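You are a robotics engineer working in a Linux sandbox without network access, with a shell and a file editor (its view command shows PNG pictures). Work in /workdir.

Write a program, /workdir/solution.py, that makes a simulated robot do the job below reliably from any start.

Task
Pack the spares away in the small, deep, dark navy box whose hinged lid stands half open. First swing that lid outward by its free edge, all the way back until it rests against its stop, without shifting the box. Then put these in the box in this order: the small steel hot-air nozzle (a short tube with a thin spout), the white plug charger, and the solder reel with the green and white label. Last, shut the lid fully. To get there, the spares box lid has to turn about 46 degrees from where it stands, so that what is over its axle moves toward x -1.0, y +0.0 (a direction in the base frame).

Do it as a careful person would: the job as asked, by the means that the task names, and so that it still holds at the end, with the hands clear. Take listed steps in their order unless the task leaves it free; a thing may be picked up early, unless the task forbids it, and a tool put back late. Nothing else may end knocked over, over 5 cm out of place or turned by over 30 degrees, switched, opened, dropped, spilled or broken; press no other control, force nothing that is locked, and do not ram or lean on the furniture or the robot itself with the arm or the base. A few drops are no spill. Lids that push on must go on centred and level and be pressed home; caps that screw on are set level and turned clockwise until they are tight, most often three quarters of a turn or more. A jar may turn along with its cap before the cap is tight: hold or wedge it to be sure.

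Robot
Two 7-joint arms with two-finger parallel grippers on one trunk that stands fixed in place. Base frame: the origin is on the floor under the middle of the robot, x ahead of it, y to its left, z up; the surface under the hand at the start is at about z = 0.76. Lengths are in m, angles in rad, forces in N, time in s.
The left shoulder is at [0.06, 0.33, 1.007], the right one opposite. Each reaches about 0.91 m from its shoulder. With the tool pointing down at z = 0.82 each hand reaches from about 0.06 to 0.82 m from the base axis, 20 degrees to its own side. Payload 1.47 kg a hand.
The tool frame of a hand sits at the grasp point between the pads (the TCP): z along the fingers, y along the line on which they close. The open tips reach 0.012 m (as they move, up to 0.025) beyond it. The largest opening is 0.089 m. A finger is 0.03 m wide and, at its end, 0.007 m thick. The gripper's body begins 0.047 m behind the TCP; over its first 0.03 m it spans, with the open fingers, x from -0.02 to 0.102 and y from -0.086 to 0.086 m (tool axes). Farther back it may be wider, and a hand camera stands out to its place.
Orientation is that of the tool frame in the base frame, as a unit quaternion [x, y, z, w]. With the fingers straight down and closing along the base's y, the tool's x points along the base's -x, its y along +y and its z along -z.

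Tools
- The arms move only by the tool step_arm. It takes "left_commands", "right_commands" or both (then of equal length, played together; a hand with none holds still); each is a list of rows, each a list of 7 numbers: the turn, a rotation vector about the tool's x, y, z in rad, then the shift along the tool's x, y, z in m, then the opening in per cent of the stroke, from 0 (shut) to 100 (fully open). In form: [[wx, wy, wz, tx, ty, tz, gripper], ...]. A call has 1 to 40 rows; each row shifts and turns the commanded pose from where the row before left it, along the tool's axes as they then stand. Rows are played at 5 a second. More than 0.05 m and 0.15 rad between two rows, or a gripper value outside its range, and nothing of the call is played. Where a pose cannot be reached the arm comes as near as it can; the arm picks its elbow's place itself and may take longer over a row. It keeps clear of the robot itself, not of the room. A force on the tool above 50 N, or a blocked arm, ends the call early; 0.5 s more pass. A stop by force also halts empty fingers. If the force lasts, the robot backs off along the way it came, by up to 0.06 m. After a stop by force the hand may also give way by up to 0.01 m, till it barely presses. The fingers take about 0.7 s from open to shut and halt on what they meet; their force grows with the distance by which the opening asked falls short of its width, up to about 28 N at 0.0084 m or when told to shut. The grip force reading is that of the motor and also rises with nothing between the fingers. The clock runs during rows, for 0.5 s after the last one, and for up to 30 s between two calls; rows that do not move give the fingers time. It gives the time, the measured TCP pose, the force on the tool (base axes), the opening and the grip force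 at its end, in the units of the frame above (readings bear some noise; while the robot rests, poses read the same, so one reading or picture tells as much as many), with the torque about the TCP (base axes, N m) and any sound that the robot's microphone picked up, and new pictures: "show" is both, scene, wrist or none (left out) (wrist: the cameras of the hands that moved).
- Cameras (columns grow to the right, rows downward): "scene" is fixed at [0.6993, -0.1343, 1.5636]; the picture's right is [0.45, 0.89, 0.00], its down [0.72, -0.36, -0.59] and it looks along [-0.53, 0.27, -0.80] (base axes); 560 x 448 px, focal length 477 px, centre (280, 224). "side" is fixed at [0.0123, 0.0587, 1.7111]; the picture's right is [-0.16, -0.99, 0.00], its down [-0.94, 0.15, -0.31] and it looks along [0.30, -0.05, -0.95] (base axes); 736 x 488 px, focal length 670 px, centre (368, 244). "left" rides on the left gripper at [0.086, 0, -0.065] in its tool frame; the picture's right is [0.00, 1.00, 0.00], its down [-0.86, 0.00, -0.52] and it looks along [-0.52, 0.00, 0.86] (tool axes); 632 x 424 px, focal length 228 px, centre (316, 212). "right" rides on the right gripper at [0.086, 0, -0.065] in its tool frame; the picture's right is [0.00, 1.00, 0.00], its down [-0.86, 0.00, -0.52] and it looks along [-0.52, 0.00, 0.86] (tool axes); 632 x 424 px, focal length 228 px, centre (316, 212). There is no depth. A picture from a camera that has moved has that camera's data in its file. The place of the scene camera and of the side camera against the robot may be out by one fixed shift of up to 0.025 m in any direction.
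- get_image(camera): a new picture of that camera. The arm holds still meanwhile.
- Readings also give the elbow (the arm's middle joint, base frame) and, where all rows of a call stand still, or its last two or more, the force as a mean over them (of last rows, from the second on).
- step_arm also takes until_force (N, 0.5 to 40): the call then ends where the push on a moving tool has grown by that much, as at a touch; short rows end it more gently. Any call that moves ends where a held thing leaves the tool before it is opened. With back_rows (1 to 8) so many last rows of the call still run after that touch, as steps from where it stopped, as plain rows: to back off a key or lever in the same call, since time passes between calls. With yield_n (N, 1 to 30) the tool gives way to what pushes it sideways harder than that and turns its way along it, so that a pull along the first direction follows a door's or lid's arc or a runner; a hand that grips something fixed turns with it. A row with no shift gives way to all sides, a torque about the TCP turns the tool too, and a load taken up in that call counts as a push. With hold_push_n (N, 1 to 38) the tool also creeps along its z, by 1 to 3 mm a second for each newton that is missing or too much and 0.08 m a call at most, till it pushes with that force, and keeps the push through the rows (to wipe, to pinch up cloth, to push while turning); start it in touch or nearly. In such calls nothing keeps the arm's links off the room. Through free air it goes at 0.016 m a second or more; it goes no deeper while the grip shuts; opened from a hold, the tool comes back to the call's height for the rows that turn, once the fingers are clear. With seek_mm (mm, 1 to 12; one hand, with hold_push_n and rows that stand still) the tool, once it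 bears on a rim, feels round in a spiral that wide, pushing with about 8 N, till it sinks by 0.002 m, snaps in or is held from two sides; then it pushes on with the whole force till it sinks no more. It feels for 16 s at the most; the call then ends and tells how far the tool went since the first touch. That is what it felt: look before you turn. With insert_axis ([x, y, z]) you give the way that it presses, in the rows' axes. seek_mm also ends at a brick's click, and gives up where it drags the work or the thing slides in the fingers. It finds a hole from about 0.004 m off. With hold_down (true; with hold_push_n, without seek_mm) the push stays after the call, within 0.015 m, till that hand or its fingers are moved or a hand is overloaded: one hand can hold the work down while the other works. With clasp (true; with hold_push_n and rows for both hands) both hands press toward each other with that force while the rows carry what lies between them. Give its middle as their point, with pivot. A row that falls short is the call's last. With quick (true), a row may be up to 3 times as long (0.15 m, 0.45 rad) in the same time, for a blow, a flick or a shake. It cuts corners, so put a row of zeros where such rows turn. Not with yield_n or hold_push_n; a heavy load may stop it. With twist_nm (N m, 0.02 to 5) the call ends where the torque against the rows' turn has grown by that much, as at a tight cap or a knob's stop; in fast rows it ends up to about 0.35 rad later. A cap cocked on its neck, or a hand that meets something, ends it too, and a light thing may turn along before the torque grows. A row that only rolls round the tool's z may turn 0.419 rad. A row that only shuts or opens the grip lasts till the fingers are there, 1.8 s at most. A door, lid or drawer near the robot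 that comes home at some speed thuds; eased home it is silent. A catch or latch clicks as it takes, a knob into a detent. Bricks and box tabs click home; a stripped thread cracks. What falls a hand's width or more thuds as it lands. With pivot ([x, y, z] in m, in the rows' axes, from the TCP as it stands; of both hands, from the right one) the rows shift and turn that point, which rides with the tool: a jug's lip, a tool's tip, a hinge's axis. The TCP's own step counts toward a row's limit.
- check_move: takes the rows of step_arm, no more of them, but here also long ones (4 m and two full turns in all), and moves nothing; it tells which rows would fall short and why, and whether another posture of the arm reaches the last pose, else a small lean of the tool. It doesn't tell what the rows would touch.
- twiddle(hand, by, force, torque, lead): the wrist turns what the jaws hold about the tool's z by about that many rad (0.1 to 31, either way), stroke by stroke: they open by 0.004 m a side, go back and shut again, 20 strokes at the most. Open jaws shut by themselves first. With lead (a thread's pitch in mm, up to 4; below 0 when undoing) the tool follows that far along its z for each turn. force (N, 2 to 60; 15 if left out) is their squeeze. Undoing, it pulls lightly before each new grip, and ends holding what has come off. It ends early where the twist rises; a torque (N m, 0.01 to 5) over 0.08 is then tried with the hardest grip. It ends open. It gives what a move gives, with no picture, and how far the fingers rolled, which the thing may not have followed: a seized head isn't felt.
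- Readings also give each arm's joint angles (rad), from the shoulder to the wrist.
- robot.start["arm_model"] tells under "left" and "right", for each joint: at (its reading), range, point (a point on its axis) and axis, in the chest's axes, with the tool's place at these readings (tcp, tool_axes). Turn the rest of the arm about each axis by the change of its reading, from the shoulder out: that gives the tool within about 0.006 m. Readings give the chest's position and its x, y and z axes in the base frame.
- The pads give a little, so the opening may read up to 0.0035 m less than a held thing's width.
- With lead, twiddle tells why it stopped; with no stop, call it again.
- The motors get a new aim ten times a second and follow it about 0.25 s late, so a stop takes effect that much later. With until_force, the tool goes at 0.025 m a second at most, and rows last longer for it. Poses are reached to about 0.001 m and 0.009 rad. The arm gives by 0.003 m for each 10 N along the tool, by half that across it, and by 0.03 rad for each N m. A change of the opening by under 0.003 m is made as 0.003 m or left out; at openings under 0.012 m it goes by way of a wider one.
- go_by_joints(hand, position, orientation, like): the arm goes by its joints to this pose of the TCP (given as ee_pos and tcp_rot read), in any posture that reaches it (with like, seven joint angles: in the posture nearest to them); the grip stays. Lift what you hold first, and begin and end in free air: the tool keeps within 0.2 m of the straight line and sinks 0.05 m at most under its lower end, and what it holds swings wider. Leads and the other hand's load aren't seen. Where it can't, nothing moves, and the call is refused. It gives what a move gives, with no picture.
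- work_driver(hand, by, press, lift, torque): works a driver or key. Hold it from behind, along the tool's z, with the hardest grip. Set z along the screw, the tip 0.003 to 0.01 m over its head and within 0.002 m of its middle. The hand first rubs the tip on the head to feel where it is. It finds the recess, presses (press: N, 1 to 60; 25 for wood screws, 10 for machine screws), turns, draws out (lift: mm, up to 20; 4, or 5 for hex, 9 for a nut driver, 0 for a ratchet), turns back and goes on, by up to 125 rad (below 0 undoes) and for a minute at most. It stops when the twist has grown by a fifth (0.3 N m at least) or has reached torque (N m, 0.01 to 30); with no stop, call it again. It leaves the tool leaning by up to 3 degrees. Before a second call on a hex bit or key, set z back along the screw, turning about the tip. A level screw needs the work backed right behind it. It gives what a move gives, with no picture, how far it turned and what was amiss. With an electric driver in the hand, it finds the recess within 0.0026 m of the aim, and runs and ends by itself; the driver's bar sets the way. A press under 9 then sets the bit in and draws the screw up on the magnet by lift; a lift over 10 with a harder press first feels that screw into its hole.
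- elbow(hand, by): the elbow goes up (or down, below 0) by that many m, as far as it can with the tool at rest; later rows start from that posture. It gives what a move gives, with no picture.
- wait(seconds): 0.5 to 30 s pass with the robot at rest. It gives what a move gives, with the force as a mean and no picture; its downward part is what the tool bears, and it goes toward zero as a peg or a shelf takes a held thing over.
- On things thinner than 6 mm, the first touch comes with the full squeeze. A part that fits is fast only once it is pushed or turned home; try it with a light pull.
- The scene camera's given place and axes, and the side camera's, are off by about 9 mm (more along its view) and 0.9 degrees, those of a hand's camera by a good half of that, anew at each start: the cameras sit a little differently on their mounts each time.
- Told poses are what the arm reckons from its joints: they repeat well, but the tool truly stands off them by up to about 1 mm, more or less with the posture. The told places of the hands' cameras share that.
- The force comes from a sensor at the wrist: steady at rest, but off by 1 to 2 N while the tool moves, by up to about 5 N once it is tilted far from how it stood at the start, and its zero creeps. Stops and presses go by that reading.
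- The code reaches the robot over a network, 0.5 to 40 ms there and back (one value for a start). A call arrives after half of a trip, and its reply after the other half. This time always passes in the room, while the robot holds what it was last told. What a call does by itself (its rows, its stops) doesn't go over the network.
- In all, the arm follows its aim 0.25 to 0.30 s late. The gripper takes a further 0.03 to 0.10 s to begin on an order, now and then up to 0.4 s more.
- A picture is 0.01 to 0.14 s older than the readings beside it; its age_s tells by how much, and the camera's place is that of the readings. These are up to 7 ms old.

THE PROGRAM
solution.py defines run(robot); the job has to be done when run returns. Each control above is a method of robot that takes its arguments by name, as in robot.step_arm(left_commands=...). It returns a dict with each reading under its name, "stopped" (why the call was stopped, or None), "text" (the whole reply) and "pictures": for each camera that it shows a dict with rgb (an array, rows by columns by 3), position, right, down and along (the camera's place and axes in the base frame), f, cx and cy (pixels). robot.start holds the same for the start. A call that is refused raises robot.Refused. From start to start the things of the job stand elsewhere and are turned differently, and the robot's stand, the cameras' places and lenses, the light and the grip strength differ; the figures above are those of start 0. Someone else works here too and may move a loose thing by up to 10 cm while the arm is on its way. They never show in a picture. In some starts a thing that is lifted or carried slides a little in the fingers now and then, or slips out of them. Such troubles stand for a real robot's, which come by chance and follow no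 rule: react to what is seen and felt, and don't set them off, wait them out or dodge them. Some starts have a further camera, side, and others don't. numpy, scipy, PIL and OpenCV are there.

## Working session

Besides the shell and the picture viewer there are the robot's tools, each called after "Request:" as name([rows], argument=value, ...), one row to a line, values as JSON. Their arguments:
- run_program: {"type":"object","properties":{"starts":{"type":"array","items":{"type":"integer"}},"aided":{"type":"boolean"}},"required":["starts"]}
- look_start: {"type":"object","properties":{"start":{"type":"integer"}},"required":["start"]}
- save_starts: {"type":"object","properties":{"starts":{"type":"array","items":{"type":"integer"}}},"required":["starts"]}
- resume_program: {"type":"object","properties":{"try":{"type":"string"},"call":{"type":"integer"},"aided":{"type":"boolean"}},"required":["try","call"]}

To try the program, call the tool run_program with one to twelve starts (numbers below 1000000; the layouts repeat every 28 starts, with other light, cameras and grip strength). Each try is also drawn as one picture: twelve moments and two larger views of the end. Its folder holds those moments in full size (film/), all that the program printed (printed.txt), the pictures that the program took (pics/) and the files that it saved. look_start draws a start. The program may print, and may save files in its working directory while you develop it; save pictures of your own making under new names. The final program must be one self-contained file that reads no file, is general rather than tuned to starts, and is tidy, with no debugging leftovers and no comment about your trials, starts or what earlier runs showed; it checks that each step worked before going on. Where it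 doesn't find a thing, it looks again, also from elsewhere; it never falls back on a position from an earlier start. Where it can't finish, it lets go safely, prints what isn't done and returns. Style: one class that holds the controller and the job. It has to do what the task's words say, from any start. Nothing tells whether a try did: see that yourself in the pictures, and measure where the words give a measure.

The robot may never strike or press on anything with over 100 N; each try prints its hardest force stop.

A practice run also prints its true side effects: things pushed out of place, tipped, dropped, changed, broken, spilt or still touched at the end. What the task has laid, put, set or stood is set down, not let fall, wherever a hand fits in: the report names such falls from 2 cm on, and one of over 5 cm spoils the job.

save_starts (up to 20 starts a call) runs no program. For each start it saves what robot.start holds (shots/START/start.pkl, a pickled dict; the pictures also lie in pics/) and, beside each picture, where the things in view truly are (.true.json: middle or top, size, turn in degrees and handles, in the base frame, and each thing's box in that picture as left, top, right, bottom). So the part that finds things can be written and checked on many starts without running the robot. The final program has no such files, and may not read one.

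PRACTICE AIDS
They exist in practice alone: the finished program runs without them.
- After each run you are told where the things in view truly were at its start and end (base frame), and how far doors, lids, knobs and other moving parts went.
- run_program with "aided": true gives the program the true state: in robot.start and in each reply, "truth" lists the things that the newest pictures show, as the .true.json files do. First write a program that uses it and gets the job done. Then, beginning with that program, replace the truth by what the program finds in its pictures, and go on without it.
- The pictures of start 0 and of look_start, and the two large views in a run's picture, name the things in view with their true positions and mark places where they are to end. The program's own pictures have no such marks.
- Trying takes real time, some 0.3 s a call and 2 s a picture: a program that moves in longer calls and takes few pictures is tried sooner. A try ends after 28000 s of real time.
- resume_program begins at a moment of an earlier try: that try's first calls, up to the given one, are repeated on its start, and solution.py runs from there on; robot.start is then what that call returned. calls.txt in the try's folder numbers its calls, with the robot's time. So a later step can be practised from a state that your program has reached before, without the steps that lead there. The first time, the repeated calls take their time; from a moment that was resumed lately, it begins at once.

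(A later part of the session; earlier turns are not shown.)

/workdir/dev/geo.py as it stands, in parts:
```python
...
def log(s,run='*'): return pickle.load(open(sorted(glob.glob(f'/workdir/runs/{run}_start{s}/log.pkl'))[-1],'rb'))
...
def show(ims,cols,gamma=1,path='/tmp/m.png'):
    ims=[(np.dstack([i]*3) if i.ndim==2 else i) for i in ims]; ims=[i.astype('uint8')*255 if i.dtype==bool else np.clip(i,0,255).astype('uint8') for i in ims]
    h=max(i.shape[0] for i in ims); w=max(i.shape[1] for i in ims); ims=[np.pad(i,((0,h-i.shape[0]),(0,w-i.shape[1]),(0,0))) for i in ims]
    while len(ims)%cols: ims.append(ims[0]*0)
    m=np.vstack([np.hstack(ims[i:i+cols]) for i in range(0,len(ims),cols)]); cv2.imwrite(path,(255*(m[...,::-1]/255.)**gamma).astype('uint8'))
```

```bash
cd /workdir; cat solution.py; cat dev/base.py; cat runs/006_start6/printed.txt | cut -c1-300
```

```text
import sys,os; sys.path.insert(0,'/workdir/dev')
from base import *
def run(robot):
    b=B(robot); pi=np.pi; b.verbose=False; h='left'
    S={t['name']:t for t in robot.start['truth']}
    def T(n):
        t=[t for t in b.truth if t['name']==n]; return {k:v for k,v in t[0].items() if k in('centre','now','tilt','yaw','foot_top_z')} if t else None
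    def rep(m): print(m,b.pose(h)[0],b.st[h+'_wrist_force'],b.st[h+'_finger_gap'],b.st['stopped'])
    def tip(gap): return .055*np.cos(np.arcsin((gap/2-.009)/.055))-.030
    lid=S['spares box lid']; box=S['navy spares box']; hd=np.radians(box['yaw']-90)
    A=np.array([np.cos(hd),np.sin(hd),0]); Z=np.array([0,0,1.]); Bv=np.cross(Z,A); H=np.array(lid['pivot']); C=np.array([*box['centre'][:2],.76])
    b.park('right')
    def tcp(th,r,off):
        th=np.radians(th); return H+A*(r*np.cos(th))+Z*(r*np.sin(th))+off
    off=A*.015+Z*.013
    b.go(h,H+A*.09+Z*.18,hd,0,g=0); b.go(h,tcp(54,.108,off)+A*.01); b.pic(h,'prepush')
    for th in (60,70,80,90,97,100): b.go(h,tcp(th,.108,off),step=.005)
    b.pic(h,'pushed'); print(T('spares box lid'),T('navy spares box'))
    p=b.pose(h)[0]+A*.015; b.go(h,p); b.go(h,[*p[:2],1.02])
    b.go(h,[.42,.08,1.0],-pi/2); b.go(h,[.42,.08,.80]); b.go(h,[.42,.08,.77],step=.002,until_force=2); rep('table'); b.go(h,[.42,.08,1.0])
    for n,hy,sy,z,og,(a,bb,dy),zp in (('spare hot-air nozzle',-pi/2+.5,0,.76+.022+.0245,25,(.012,.034,pi/2),.80),('plug charger',np.radians(157),pi/2+2.4,.76+.010+.0245,65,(.005,0,.5),.785),('solder reel',1.2,pi/2,.76+.005+.0235,75,(.005,0,0),.80)):
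        c=np.array(S[n]['centre']); b.g[h]=100
        b.go(h,[*c[:2],1.0],sy,0); b.go(h,[*c[:2],.9],sy,-.6); b.go(h,[*c[:2],.82]); b.pic(h,'side'); b.go(h,[*c[:2],.95],sy,0)
        b.go(h,[*c[:2],1.0],hy,0,g=og); b.pic(h,'hover'); b.go(h,[*c[:2],.85]); b.pic(h,'low'); b.go(h,[*c[:2],z],step=.01); b.pic(h,'at'); b.grip(h,0); gap=b.st[h+'_finger_gap']
        b.go(h,[*c[:2],1.0],step=.02); b.pic(h,'held'); rep('held'); print(T(n))
        p=C+A*a+Bv*bb; b.go(h,[*p[:2],1.0],hd+dy); b.pic(h,'over'); b.go(h,[*p[:2],.87]); b.pic(h,'above'); b.go(h,[*p[:2],zp],step=.003,until_force=2.5); rep('set')
        b.pic(h,'set'); print(T(n),T('navy spares box')); b.go(h,b.pose(h)[0]+Z*.001)
        b.grip(h,(gap+.006)/.00089); b.go(h,[*p[:2],.87],step=.01); b.go(h,[*p[:2],1.0]); b.pic(h,'left'); print(T(n),T('navy spares box'),T('spares box lid'))
    b.go(h,H-A*.05+Z*.18,hd,0,g=0)
    def ct(th,r=.092,t=.007):
        th=np.radians(th); return H+A*(r*np.cos(th)-t*np.sin(th))+Z*(r*np.sin(th)+t*np.cos(th))-A*.015+Z*.0245
    b.go(h,ct(100)-A*.012); b.pic(h,'behind')
    for th in (100,90,75,60,45,30,20,10,5):
        b.go(h,ct(th),step=.006)
        if th in (60,30,10,5): b.pic(h,'closing'); print(th,T('spares box lid')['now'],T('navy spares box'))
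    b.go(h,ct(-5),step=.002,until_force=5); rep('shut'); print([l for l in b.st['text'].split('\n') if 'sound' in l or 'heard' in l])
    b.go(h,[*b.pose(h)[0][:2],1.0]); b.pic(h,'shut'); b.save()
import numpy as np, pickle, cv2
from scipy.spatial.transform import Rotation as Rot
np.set_printoptions(precision=4,suppress=True,linewidth=170)
SIDE={'left':1,'right':-1}
def wrap(a): return (a+np.pi)%(2*np.pi)-np.pi
def down(yaw,tilt=0.0):
    x=np.array([np.cos(yaw),np.sin(yaw),0]); z=np.array([0,0,-1.]); R=np.c_[x,np.cross(z,x),z]
    return R@Rot.from_rotvec([0,tilt,0]).as_matrix()
class B:
    def __init__(s,robot):
        s.r=robot; s.st=robot.start; s.g={'left':100,'right':100}; s.log=[]; s.verbose=True
    def pose(s,h): return np.array(s.st[h+'_ee_pos']),Rot.from_quat(s.st[h+'_tcp_rot']).as_matrix()
    def az(s,h,p): return np.arctan2(p[1]-.33*SIDE[h],p[0]-.06)
    def go(s,h,p1,yaw=None,pitch=None,g=None,step=.04,turn=.13,**kw):
        if g is not None: s.g[h]=g
        p,R=s.pose(h); p1=np.array(p1,float)
        y0=np.arctan2(R[0,1],-R[1,1])+np.pi; y0=np.arctan2(R[0,1],-R[1,1]); t0=np.arcsin(R[2,0])
        yaw=y0 if yaw is None else yaw; pitch=t0 if pitch is None else pitch
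        j=s.st[h+'_joint angles'][6]; daz=wrap(s.az(h,p1)-s.az(h,p))
        j1=wrap(j+SIDE[h]*(yaw-y0-daz)); dy=(j1-j)*SIDE[h]+daz
        n=int(max(1,np.ceil(np.linalg.norm(p1-p)/step),np.ceil(np.hypot(dy,pitch-t0)/turn))); rows=[]; pa=p
        for i in range(1,n+1):
            pb=p+(p1-p)*i/n; Rb=down(y0+dy*i/n,t0+(pitch-t0)*i/n)
            rows.append([*map(float,Rot.from_matrix(R.T@Rb).as_rotvec()),*map(float,R.T@(pb-pa)),float(s.g[h])]); pa,R=pb,Rb
        for i in range(0,len(rows),40):
            s.st=s.r.step_arm(**{h+'_commands':rows[i:i+40]},**kw)
            if s.st['stopped']: break
        p,R2=s.pose(h)
        if s.verbose: print(h,'t',s.st['time_s'],'at',p,'err',np.round(1000*(p-p1),1),np.round(Rot.from_matrix(R.T@R2).as_rotvec(),3),'F',s.st[h+'_wrist_force'],'gap',s.st[h+'_finger_gap'],'q',s.st[h+'_joint angles'],'j7pred %.2f'%j1,s.st['stopped'])
        return s.st
    def grip(s,h,g):
        s.g[h]=g; s.st=s.r.step_arm(**{h+'_commands':[[0,0,0,0,0,0,g]]}); print('grip',g,s.st[h+'_finger_gap'],s.st[h+'_gripper_force'])
    def pic(s,cam,name):
        st=s.r.get_image(camera=cam); p,R=s.pose(cam) if cam in SIDE else (None,None)
        s.log.append(dict(name=name,hand=cam,pic=st['pictures'][cam],tcp=p,R=R,gap=s.st.get(cam+'_finger_gap'),truth=st.get('truth'))); s.truth=st.get('truth'); return st
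    def save(s):
        for h in SIDE:
            st=s.r.start; s.log.append(dict(name='start',hand=h,pic=st['pictures'][h],tcp=np.array(st[h+'_ee_pos']),R=Rot.from_quat(st[h+'_tcp_rot']).as_matrix(),gap=st[h+'_finger_gap'],truth=st.get('truth')))
        pickle.dump(s.log,open('log.pkl','wb'))
    def survey(s,h):
        k=SIDE[h]; pi=np.pi
        for x,y,z,yaw,pitch in [(.31,.14,1.10,pi,0),(.45,-.08,1.08,-pi/2,.15),(.55,.08,1.08,.3,-.2)]:
            s.go(h,[x,k*y,z],k*yaw,pitch); s.pic(h,'survey')
    def park(s,h): s.go(h,[.36,.42*SIDE[h],1.12],-SIDE[h]*2.2,0)
{'centre': [0.344, -0.092, 0.884], 'now': 100.0} {'centre': [0.405, -0.083, 0.797], 'yaw': 98.0, 'tilt': 0, 'foot_top_z': [0.76, 0.834]}
table [0.4193 0.0799 0.7843] [0.1, 0.1, 0.8] 0.0 stopped in row 10 (left hand): the force on the tool changed by as much as was asked; the commanded pose now lies on the row's line, as far along as the tool got
grip 0 0.0059 20.5
held [0.2795 0.1757 1.001 ] [0.0, -0.1, 0.0] 0.0059 None
{'centre': [0.28, 0.176, 0.972], 'yaw': 45.0, 'tilt': 0, 'foot_top_z': [0.955, 0.989]}
set [ 0.4136 -0.047   0.8104] [0.0, -0.1, 0.5] 0.0059 stopped in row 23 (left hand): the force on the tool changed by as much as was asked; the commanded pose now lies on the row's line, as far along as the tool got
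{'centre': [0.414, -0.048, 0.781], 'yaw': -156.0, 'tilt': 0, 'foot_top_z': [0.764, 0.798]} {'centre': [0.405, -0.083, 0.797], 'yaw': 98.0, 'tilt': 0, 'foot_top_z': [0.76, 0.834]}
grip 13.370786516853935 0.0121 0.1
{'centre': [0.414, -0.048, 0.781], 'yaw': -156.0, 'tilt': 0, 'foot_top_z': [0.764, 0.798]} {'centre': [0.405, -0.083, 0.797], 'yaw': 98.0, 'tilt': 0, 'foot_top_z': [0.76, 0.834]} {'centre': [0.344, -0.092, 0.884], 'now': 100.0}
grip 0 0.0359 22.0
held [0.501  0.1665 0.9995] [-0.2, 0.1, -0.6] 0.0359 None
{'centre': [0.501, 0.167, 0.977], 'yaw': 157.0, 'tilt': 0, 'foot_top_z': [0.965, 0.989]}
set [ 0.4103 -0.0824  0.8017] [-0.1, -0.3, -0.2] 0.0359 stopped in row 26 (left hand): the force on the tool changed by as much as was asked; the commanded pose now lies on the row's line, as far along as the tool got
{'centre': [0.411, -0.082, 0.778], 'yaw': 37.0, 'tilt': 3, 'foot_top_z': [0.764, 0.791]} {'centre': [0.405, -0.083, 0.797], 'yaw': 98.0, 'tilt': 0, 'foot_top_z': [0.76, 0.834]}
grip 47.07865168539326 0.0421 0.1
{'centre': [0.41, -0.079, 0.776], 'yaw': 39.0, 'tilt': 0, 'foot_top_z': [0.764, 0.788]} {'centre': [0.405, -0.083, 0.797], 'yaw': 98.0, 'tilt': 0, 'foot_top_z': [0.76, 0.834]} {'centre': [0.344, -0.092, 0.884], 'now': 100.0}
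grip 0 0.0 18.0
held [ 0.2934 -0.0154  1.0006] [-0.4, 0.0, 0.0] 0.0 None
{'centre': [0.293, -0.015, 0.772], 'yaw': 142.0, 'tilt': 0, 'foot_top_z': [0.76, 0.784]}
set [ 0.4122 -0.0824  0.8002] [-0.2, 0.2, 0.0] 0.0 None
{'centre': [0.293, -0.015, 0.772], 'yaw': 142.0, 'tilt': 0, 'foot_top_z': [0.76, 0.784]} {'centre': [0.49, -0.082, 0.797], 'yaw': 100.0, 'tilt': 0, 'foot_top_z': [0.76, 0.834]}
grip 6.741573033707866 0.0059 0.1
{'centre': [0.293, -0.015, 0.772], 'yaw': 142.0, 'tilt': 0, 'foot_top_z': [0.76, 0.784]} {'centre': [0.49, -0.082, 0.797], 'yaw': 100.0, 'tilt': 0, 'foot_top_z': [0.76, 0.834]} {'centre': [0.49, -0.082, 0.841], 'now': 3.2}
60 3.2 {'centre': [0.49, -0.082, 0.797], 'yaw': 100.0, 'tilt': 0, 'foot_top_z': [0.76, 0.834]}
30 3.2 {'centre': [0.49, -0.082, 0.797], 'yaw': 100.0, 'tilt': 0, 'foot_top_z': [0.76, 0.834]}
10 3.2 {'centre': [0.49, -0.082, 0.797], 'yaw': 100.0, 'tilt': 0, 'foot_top_z': [0.76, 0.834]}
5 3.2 {'centre': [0.49, -0.082, 0.797], 'yaw': 100.0, 'tilt': 0, 'foot_top_z': [0.76, 0.834]}
shut [ 0.4335 -0.0796  0.8656] [-0.1, 0.2, 1.1] 0.0 stopped in row 7 (left hand): the force on the tool changed by as much as was asked; the commanded pose now lies on the row's line, as far along as the tool got
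[]
```

```bash
cd /workdir; cat dev/vis.py; cat dev/kin.py; cat dev/geo.py
```

```text
import itertools, os
from types import SimpleNamespace
import cv2
import numpy as np
from scipy.optimize import least_squares
from scipy.spatial.transform import Rotation
from scipy import ndimage

BENCH_Z = 0.76
SIDE = {"left": 1, "right": -1}
AREA = (0.10, 0.90, -0.45, 0.40)

def rotation(v): return Rotation.from_rotvec(v).as_matrix()

def make_view(picture, hand):
    rgb = picture["rgb"].astype(np.float32)
    view = SimpleNamespace(hand=hand, rgb=rgb, f=picture["f"], centre=np.array([picture["cx"], picture["cy"]]) - 0.5,
        told_eye=np.array(picture["position"], float),
        told_axes=Rotation.from_matrix(np.c_[picture["right"], picture["down"], picture["along"]]).as_matrix())
    set_mount(view, np.zeros(6))
    return view

def set_mount(view, mount):
    view.eye = view.told_eye + view.told_axes @ mount[:3]
    view.axes = view.told_axes @ rotation(mount[3:])

def project(view, points):
    local = (points - view.eye) @ view.axes
    return view.centre + view.f * local[..., :2] / np.maximum(local[..., 2:], 1e-3)

def cast(view, pixels, z):
    flat = (pixels - view.centre) / view.f
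    rays = np.concatenate([flat, np.ones_like(flat[..., :1])], -1) @ view.axes.T
    return view.eye + rays * (z - view.eye[2]) / rays[..., 2:]

def sample(image, pixels, outside=np.nan):
    shape = pixels.shape[:-1]
    flat = pixels.reshape(-1, 2).astype(np.float32)
    n=len(flat)
    flat = np.pad(flat, ((0, -n % 1024), (0, 0))).reshape(-1, 1024, 2)
    out = cv2.remap(image, flat, None, cv2.INTER_LINEAR, borderMode=cv2.BORDER_CONSTANT, borderValue=(outside,) * 4)
    return out.reshape(-1, *image.shape[2:])[:n].reshape(*shape, *image.shape[2:])

def grid(area, cell, z):
    x, y = np.meshgrid(np.arange(area[0], area[1], cell), np.arange(area[2], area[3], cell), indexing="ij")
    return np.dstack([x, y, np.full_like(x, z)])

def blur(im, s): return cv2.GaussianBlur(im, (0, 0), s)

def match_bench(views, reach, z):
    cell, half = 0.0015, 12
    plane = grid(AREA, cell, z)
    maps, usable = [], []
    for view in views:
        top = sample(view.rgb, project(view, plane), 0)
        smooth = blur(top, 1.5)
        wood = (smooth[..., 0] > 1.25 * smooth[..., 2]) & (smooth[..., 0] > 60) & (smooth[..., 0] > 1.1 * smooth[..., 1])
        wood &= np.linalg.norm(plane - view.eye, axis=2) < 0.62
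        grey = np.log(top[..., 0] + top[..., 1] + 10)
        maps.append(blur(grey, 1.0) - blur(grey, 6))
        usable.append(cv2.erode(wood.astype(np.uint8), np.ones((2 * half + 5,) * 2, np.uint8), borderValue=0))
    matches = []
    for a, b in itertools.combinations(range(len(views)), 2):
        both = usable[a] & usable[b]
        m = half + reach + 1
        both[:m] = both[-m:] = both[:, :m] = both[:, -m:] = 0
        corners = cv2.goodFeaturesToTrack(maps[a], 60, 0.03, 12, mask=both, blockSize=15)
        pairs = []
        for j, i in ([] if corners is None else corners[:, 0].astype(int)):
            patch = maps[a][i - half:i + half + 1, j - half:j + half + 1]
            w = half + reach
            score = cv2.matchTemplate(maps[b][i - w:i + w + 1, j - w:j + w + 1], patch, cv2.TM_CCOEFF_NORMED)
            di, dj = np.unravel_index(score.argmax(), score.shape)
            if score.max() < 0.7 or not (0 < di < 2 * reach and 0 < dj < 2 * reach):
                continue
            shift = np.array([di + vertex(*score[di - 1:di + 2, dj]), dj + vertex(*score[di, dj - 1:dj + 2]), reach]) - reach
            pairs.append([project(views[a], plane[i, j]), project(views[b], plane[i, j] + cell * shift)])
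        if pairs:
            matches.append((a, b, np.array(pairs)))
    return matches

def vertex(a, b, c): return 0.5 * (a - c) / (a - 2 * b + c - 1e-12)

def calibrate(views):
    spread = np.array([[0.004] * 3 + [0.008] * 3] * 2 + [[0.0005] * 3 + [0.001] * 3] * len(views))
    def misses(x):
        errors = x.reshape(-1, 6) * spread
        for view, own in zip(views, errors[2:]):
            set_mount(view, errors[int(view.hand == "right")] + own)
        return np.concatenate([(cast(views[a], p[:, 0], BENCH_Z) - cast(views[b], p[:, 1], BENCH_Z))[:, :2] for a, b, p in matches])
    def cost(x):
        m = misses(x) / scale
        return np.r_[(0.7 * m / (1 + (m ** 2).sum(1, keepdims=True)) ** 0.4).ravel(), x]
    x = np.zeros(spread.size)
    for reach, scale in ((18, 0.002), (4, 0.0007)):
        matches = match_bench(views, reach, BENCH_Z)
        x = least_squares(cost, x, ftol=1e-4).x
        miss = np.linalg.norm(misses(x), axis=1)
    return dict(zip(SIDE, x.reshape(-1, 6) * spread)), miss

D = dict(fa=0.0477,fb=0.0531,ha=0.0493, hb=0.0547, h=0.073, c=0.002, l0=0.0012, l1=0.0992, t0=0.0014, t1=0.0061, lb=0.0542, tab=0.1066, tw=0.0146, tt0=0.0013, tt1=0.0048)

def slab(x0, x1, half, z0, z1, chamfer=0.0):
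    c = chamfer
    ring = [(x, s * y) for s in (1, -1) for x, y in ((x0, half - c), (x0 + c, half), (x1 - c, half), (x1, half - c))]
    return np.array([(x, y, z) for z in (z0, z1) for x, y in ring])

def box_frames(box):
    x, y, heading, angle = box[:4]
    axes = rotation([0, 0, heading]); foot = np.array([x, y, BENCH_Z])
    return (foot, axes), (foot + axes @ [-0.05, 0, 0.074], axes @ rotation([0, -angle, 0]))

def box_parts(box, d=D):
    (foot, axes), (hinge, lid) = box_frames(box)
    return [foot + np.r_[slab(-d['fa'], d['fa'], d['fb'], 0, 0, d['c'])[:8],slab(-d['ha'], d['ha'], d['hb'], 0, d['h'], d['c'])[8:]] @ axes.T,
            hinge + slab(d['l0'], d['l1'], d['lb'], d['t0'], d['t1'], d['c']) @ lid.T,
            hinge + slab(d['l1'], d['tab'], d['tw'], d['tt0'], d['tt1']) @ lid.T]

def finger_outline(gap):
    swing = np.arcsin((gap / 2 - 0.009) / 0.055)
    tip = 0.055 * np.cos(swing) - 0.030
    knuckle = [(0.035 + 0.056 * np.sin(swing + 0.47), -0.091 + 0.056 * np.cos(swing + 0.47))]
    return np.array([(gap / 2 + y, tip - z) for y, z in ((0, 0), (0.007, 0), (0.013, 0.009), (0.013, 0.041), (0.029, 0.0565))] + knuckle)

def finger_mask(view, tcp, axes, gap):
    mask = np.zeros(view.rgb.shape[:2], np.uint8)
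    o = finger_outline(gap); tip=o[0,1]
    for part in (list(o[:4]) + [(gap / 2, tip - 0.041)], list(o[3:]) + [(gap / 2, tip - 0.041), (0.01, -0.06)]):
        for side in (1, -1):
            corners = np.array([(x, side * y, z) for y, z in part for x in (-0.016, 0.016)])
            cv2.fillConvexPoly(mask, cv2.convexHull(project(view, tcp + corners @ axes.T).astype(np.int32)), 1)
    mask[int(project(view, tcp + axes @ [0, 0, -0.04])[1]):] = 1
    return cv2.dilate(mask, np.ones((9, 9), np.uint8))

def outline(view, parts, spacing=3):
    """Points along the seen outline of convex parts: (corner a, corner b, share of b), outward normals"""
    flat = [project(view, p).astype(np.float32) for p in parts]
    hulls = [cv2.convexHull(f, returnPoints=False)[:, 0] for f in flat]
    cover = []
    for f, h in zip(flat, hulls):
        m = np.zeros(view.rgb.shape[:2], np.uint8); cv2.fillConvexPoly(m, np.round(f[h] * 8).astype(np.int32), 1, shift=3); cover.append(m)
    W, N = [], []; first = np.cumsum([0] + [len(p) for p in parts])
    for k, (f, h) in enumerate(zip(flat, hulls)):
        others = sum((c for i, c in enumerate(cover) if i != k), view.hidden)
        for a, b in zip(h, np.roll(h, -1)):
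            edge = f[b] - f[a]; length = np.linalg.norm(edge)
            if length < 0.3 or length > 2000: continue
            n = max(1, int(length / spacing))
            t = (np.arange(n) + 0.5) / n
            normal = np.array([edge[1], -edge[0]]) / length
            px = f[a] + t[:, None] * edge
            t = t[(sample(others, px + 3 * normal, 1) == 0) & (sample(others, px, 1) == 0)]
            w = np.zeros((len(t), first[-1])); w[:, first[k] + a] = 1 - t; w[:, first[k] + b] = t
            W.append(w); N.append(np.tile(normal, (len(t), 1)))
    return np.concatenate(W), np.concatenate(N)

def dark_edges(view, pixels, normals, reach):
    steps = np.arange(-reach - 2, reach + 2.1, 0.5)
    profile = sample(view.red, pixels[:, None] + steps[:, None] * normals[:, None])
    profile = np.nan_to_num(profile)
    inner, outer = profile[:, :-8], profile[:, 8:]
    slope = profile[:, 5:-3] - profile[:, 3:-5]
    strength = np.where((inner < 0.55 * outer) & (inner < 75) & (outer - inner > 20), slope / (outer+10), 0)
    best = (strength * np.exp(-0.3 * (steps[4:-4] / reach) ** 2)).argmax(1); rows = np.arange(len(best))
    found = (strength[rows, best] > 0.08) & (best > 0) & (best < slope.shape[1] - 1)
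    best = np.clip(best, 1, slope.shape[1] - 2)
    window = np.nan_to_num(sample(view.linear, pixels[:, None] + (steps[best][:, None] + 0.5 * np.arange(9))[..., None] * normals[:, None]))
    share = (window[:, -1:] - window) / (window[:, -1:] - window[:, :1] + 1e-6)
    offset = steps[best] + 0.5 * (np.clip(share, 0, 1).sum(1) - 0.5)
    return pixels + offset[:, None] * normals, found

def fit_box(views, guess, reaches=(10, 5, 3), dims=None):
    x = np.array(guess, float)
    for reach in reaches:
        parts = box_parts(x); corners = np.concatenate(parts); obs = []; total = 0
        for view in views:
            W, N = outline(view, parts)
            if not len(W): continue
            seen, found = dark_edges(view, project(view, W @ corners), N, reach)
            obs.append((view, W[found], N[found], seen[found])); total += len(W)
        def misses(x):
            corners = np.concatenate(box_parts(x))
            return np.concatenate([((project(v, W @ corners) - seen) * N).sum(1) for v, W, N, seen in obs])
        x = least_squares(misses, x, loss="cauchy", f_scale=reach / 5, x_scale=[0.001, 0.001, 0.02, 0.01]).x
    return x, (np.abs(misses(x)) < 1).sum() / total, obs

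def seen_dark(views, points):
    """1 where every view that shows a point shows it dark"""
    values = np.array([sample(v.light, project(v, points)) for v in views])
    return 1 - np.nan_to_num(values).max(0)

def search_box(views):
    cell = 0.005
    plane = grid(AREA, cell, BENCH_Z + 0.01)
    dark = seen_dark(views, plane)
    wood = np.nan_to_num([sample(v.wood, project(v, plane)) for v in views]).max(0)
    r = np.hypot(*np.mgrid[-20:21, -20:21]) * cell
    disc, ring = (r < 0.05) * 1.0, (r > 0.075) * (r < 0.09) * 1.0
    score = cv2.filter2D(dark, -1, disc / disc.sum()) ** 2 * cv2.filter2D(wood, -1, ring / ring.sum())
    i = np.unravel_index(score.argmax(), score.shape)
    centre = plane[i]
    shifts = grid((-0.02, 0.021, -0.02, 0.021), 0.005, 0).reshape(-1, 1, 3)
    guesses = []
    for angle in np.radians([3, 30, 54, 78, 100]):
        cands = []
        for heading in np.radians(np.arange(0, 360, 10)):
            pts = np.concatenate([p + 0.1 * (p.mean(0) - p) for p in box_parts([*centre[:2], heading, angle])[:2]])
            s = seen_dark(views, pts + shifts).mean(1)
            cands.append((s.max(), [*(centre + shifts[s.argmax(), 0])[:2], heading, angle]))
        scores = np.array([c[0] for c in cands])
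        peaks = np.flatnonzero(scores == ndimage.maximum_filter1d(scores, 9, mode="wrap"))
        guesses += sorted((cands[k] for k in peaks), key=lambda c: -c[0])[:3]
    return score.max(), guesses

def prep(view, tcp, axes, gap):
    view.hidden = finger_mask(view, tcp, axes, gap)
    view.red = blur(view.rgb[..., 0], 0.6)
    s = blur(view.rgb, 1.0)
    view.linear = 255 * (view.rgb[..., 0] / 255) ** 2.2
    view.light = np.clip((s[..., 0] - 45) / 30, 0, 1)
    view.wood = ((s[..., 0] > 1.25 * s[..., 2]) & (s[..., 0] > 60) & (s[..., 0] > 1.1 * s[..., 1])).astype(np.float32)
    return view
import numpy as np
from scipy.spatial.transform import Rotation as Rot
class Arm:
    def __init__(s,m,chest,axes):
        s.at=np.array(m['at']);s.rng=np.array(m['range']);C=np.array(axes).T;c=np.array(chest)
        s.pt=np.array(m['point'])@C.T+c;s.ax=np.array(m['axis'])@C.T;s.ax/=np.linalg.norm(s.ax,axis=1)[:,None]
        s.tcp=C@m['tcp']+c;s.R=Rot.from_matrix(C@np.array(m['tool_axes']).T).as_matrix()
    def fk(s,q):
        Rs=Rot.from_rotvec(s.ax*(q-s.at)[:,None]).as_matrix();R=np.eye(3);t=np.zeros(3);P=[];A=[]
        for i in range(7):
            P.append(R@s.pt[i]+t);A.append(R@s.ax[i]);t=t+R@(s.pt[i]-Rs[i]@s.pt[i]);R=R@Rs[i]
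        return R@s.tcp+t,R@s.R,np.array(P),np.array(A)
    def ik(s,q,p,R,W=np.ones(7)):
        q=np.array(q,float)
        for _ in range(30):
            p0,R0,P,A=s.fk(q);e=np.r_[p-p0,Rot.from_matrix(R@R0.T).as_rotvec()]
            if np.abs(e).max()<2e-4:break
            J=np.r_[np.cross(A,p0-P).T,A.T]*W;q+=W*(J.T@np.linalg.solve(J@J.T+1e-4*np.eye(6),e))
        return q
import pickle,numpy as np
def ray(p,u,v): 
    d=p['along']+p['right']*(u-p['cx'])/p['f']+p['down']*(v-p['cy'])/p['f']; return d/np.linalg.norm(d)
def hit(p,u,v,ax,val):
    d=ray(p,u,v); return p['position']+d*(val-p['position'][ax])/d[ax]
def tri(obs):
    A=np.zeros((3,3));b=np.zeros(3)
    for p,u,v in obs:
        d=ray(p,u,v);M=np.eye(3)-np.outer(d,d);A+=M;b+=M@p['position']
    return np.linalg.solve(A,b)
def proj(p,X):
    d=np.asarray(X)-p['position']; z=d@p['along']
    return np.stack([p['cx']+p['f']*(d@p['right'])/z,p['cy']+p['f']*(d@p['down'])/z],-1)
def shot(s): return pickle.load(open(f'/workdir/shots/{s}/start.pkl','rb'))
np.set_printoptions(precision=4,suppress=True,linewidth=170)
import glob,json,cv2
def log(s,run='*'): return pickle.load(open(sorted(glob.glob(f'/workdir/runs/{run}_start{s}/log.pkl'))[-1],'rb'))
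def truth(s):
    T={}
    for f in glob.glob(f'/workdir/shots/{s%28}/pics/*.true.json'):
        for t in json.load(open(f))['things']: T[t['name']]=t
    return T
def show(ims,cols,gamma=1,path='/tmp/m.png'):
    ims=[(np.dstack([i]*3) if i.ndim==2 else i) for i in ims]; ims=[i.astype('uint8')*255 if i.dtype==bool else np.clip(i,0,255).astype('uint8') for i in ims]
    h=max(i.shape[0] for i in ims); w=max(i.shape[1] for i in ims); ims=[np.pad(i,((0,h-i.shape[0]),(0,w-i.shape[1]),(0,0))) for i in ims]
    while len(ims)%cols: ims.append(ims[0]*0)
    m=np.vstack([np.hstack(ims[i:i+cols]) for i in range(0,len(ims),cols)]); cv2.imwrite(path,(255*(m[...,::-1]/255.)**gamma).astype('uint8'))
```

```bash
cd /workdir; cat runs/006_start6/calls.txt | cut -c1-220 | sed -n 45,75p; cd dev; python -c "
from geo import *
L=log(6,'006')
print([(i,l['name']) for i,l in enumerate(L)])
show([l['pic']['rgb'] for l in L if l['name'] in('side','hover','low')],3)
"
```

```text
45 71.5 s step_arm
46 71.5 s get_image
47 73.1 s step_arm
48 83.0 s step_arm
49 83.0 s get_image
50 84.4 s step_arm
51 84.4 s get_image
52 86.3 s step_arm
53 86.3 s get_image
54 87.5 s step_arm
55 90.2 s step_arm
56 90.2 s get_image
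57 94.2 s step_arm
58 94.2 s get_image
59 95.7 s step_arm
60 95.7 s get_image
61 101.4 s step_arm
62 101.4 s get_image
63 102.2 s step_arm
64 103.3 s step_arm
65 105.3 s step_arm
66 106.7 s step_arm
67 106.7 s get_image
68 108.8 s step_arm
69 110.4 s step_arm
70 111.4 s step_arm
71 111.4 s get_image
72 112.9 s step_arm
73 114.1 s step_arm
74 114.1 s get_image
75 116.6 s step_arm
[(0, 'prepush'), (1, 'pushed'), (2, 'side'), (3, 'hover'), (4, 'low'), (5, 'at'), (6, 'held'), (7, 'over'), (8, 'above'), (9, 'set'), (10, 'left'), (11, 'side'), (12, 'hover'), (13, 'low'), (14, 'at'), (15, 'held'), (16, 'over'), (17, 'above'), (18, 'set'), (19, 'left'), (20, 'side'), (21, 'hover'), (22, 'low'), (23, 'at'), (24, 'held'), (25, 'over'), (26, 'above'), (27, 'set'), (28, 'left'), (29, 'behind'), (30, 'closing'), (31, 'closing'), (32, 'closing'), (33, 'closing'), (34, 'shut'), (35, 'start'), (36, 'start')]
```

View /tmp/m.png

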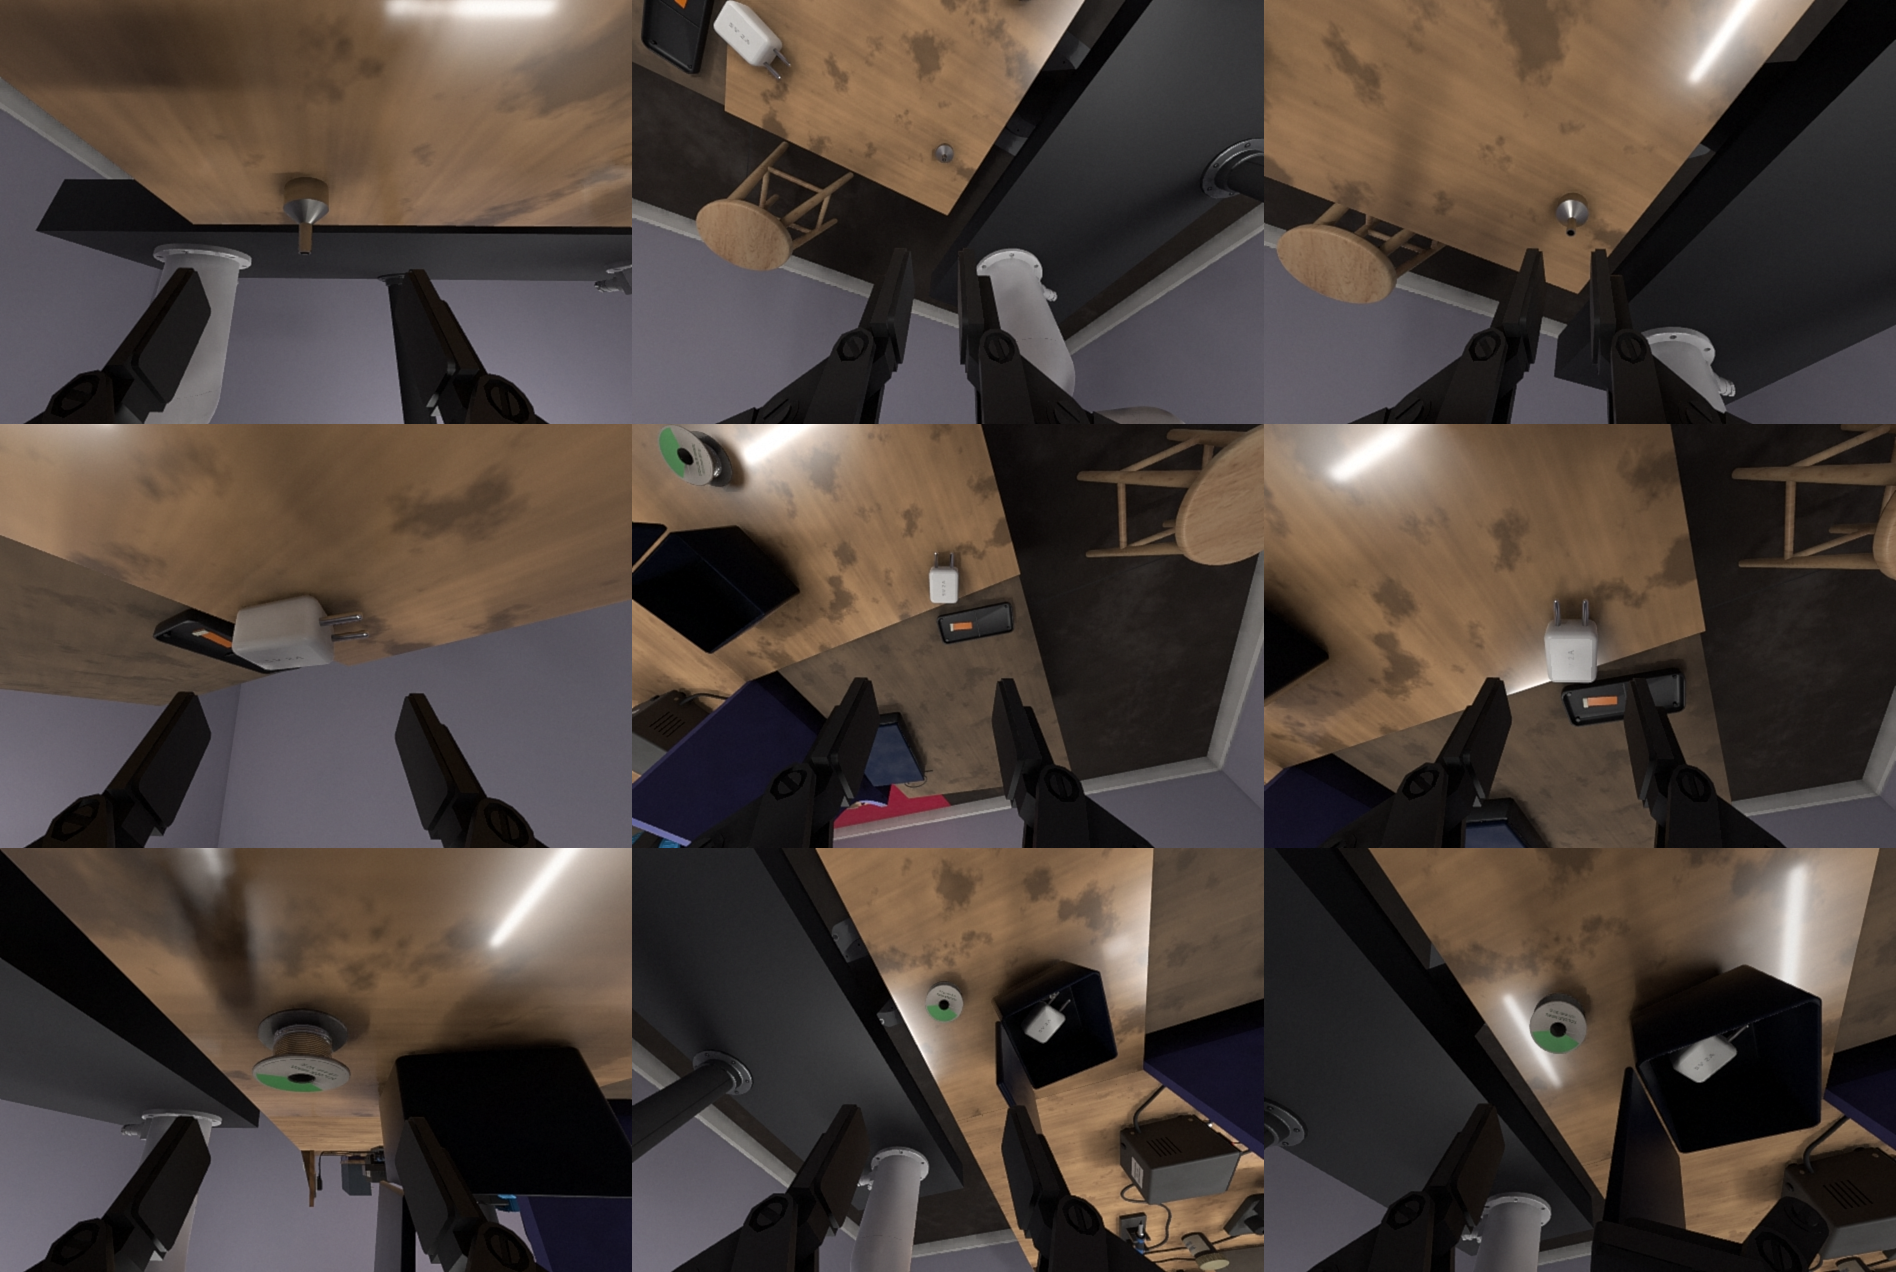

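```bash
cd /workdir/dev; python -c "
from geo import *
L=log(6,'006')
for i in range(20,25): print(L[i]['name'],L[i]['tcp'],[(t['name'][:8],t['centre'],t.get('now')) for t in L[i]['truth'] if 'box' in t['name']])
up=lambda i,x,y:cv2.resize(L[i]['pic']['rgb'][y-60:y+60,x-80:x+80],None,fx=4,fy=4,interpolation=cv2.INTER_CUBIC)
show([up(2,306,215),up(11,300,208),up(20,303,205)]+[L[i]['pic']['rgb'] for i in (5,6,8,14,15,17)],3)
"
```

```text
side [ 0.2935 -0.0147  0.8208] [('spares b', [0.344, -0.092, 0.884], 100.0), ('navy spa', [0.405, -0.083, 0.797], None)]
hover [ 0.2931 -0.0154  0.9998] [('spares b', [0.344, -0.092, 0.884], 100.0), ('navy spa', [0.405, -0.083, 0.797], None)]
low [ 0.2962 -0.0259  0.8986] [('spares b', [0.327, -0.092, 0.882], 100.0), ('navy spa', [0.4, -0.084, 0.804], None)]
at [ 0.2982 -0.0304  0.8927] [('spares b', [0.345, -0.096, 0.869], 100.0), ('navy spa', [0.435, -0.085, 0.814], None)]
held [ 0.2934 -0.0154  1.0006] [('spares b', [0.49, -0.082, 0.841], 3.2), ('navy spa', [0.49, -0.082, 0.797], None)]
```

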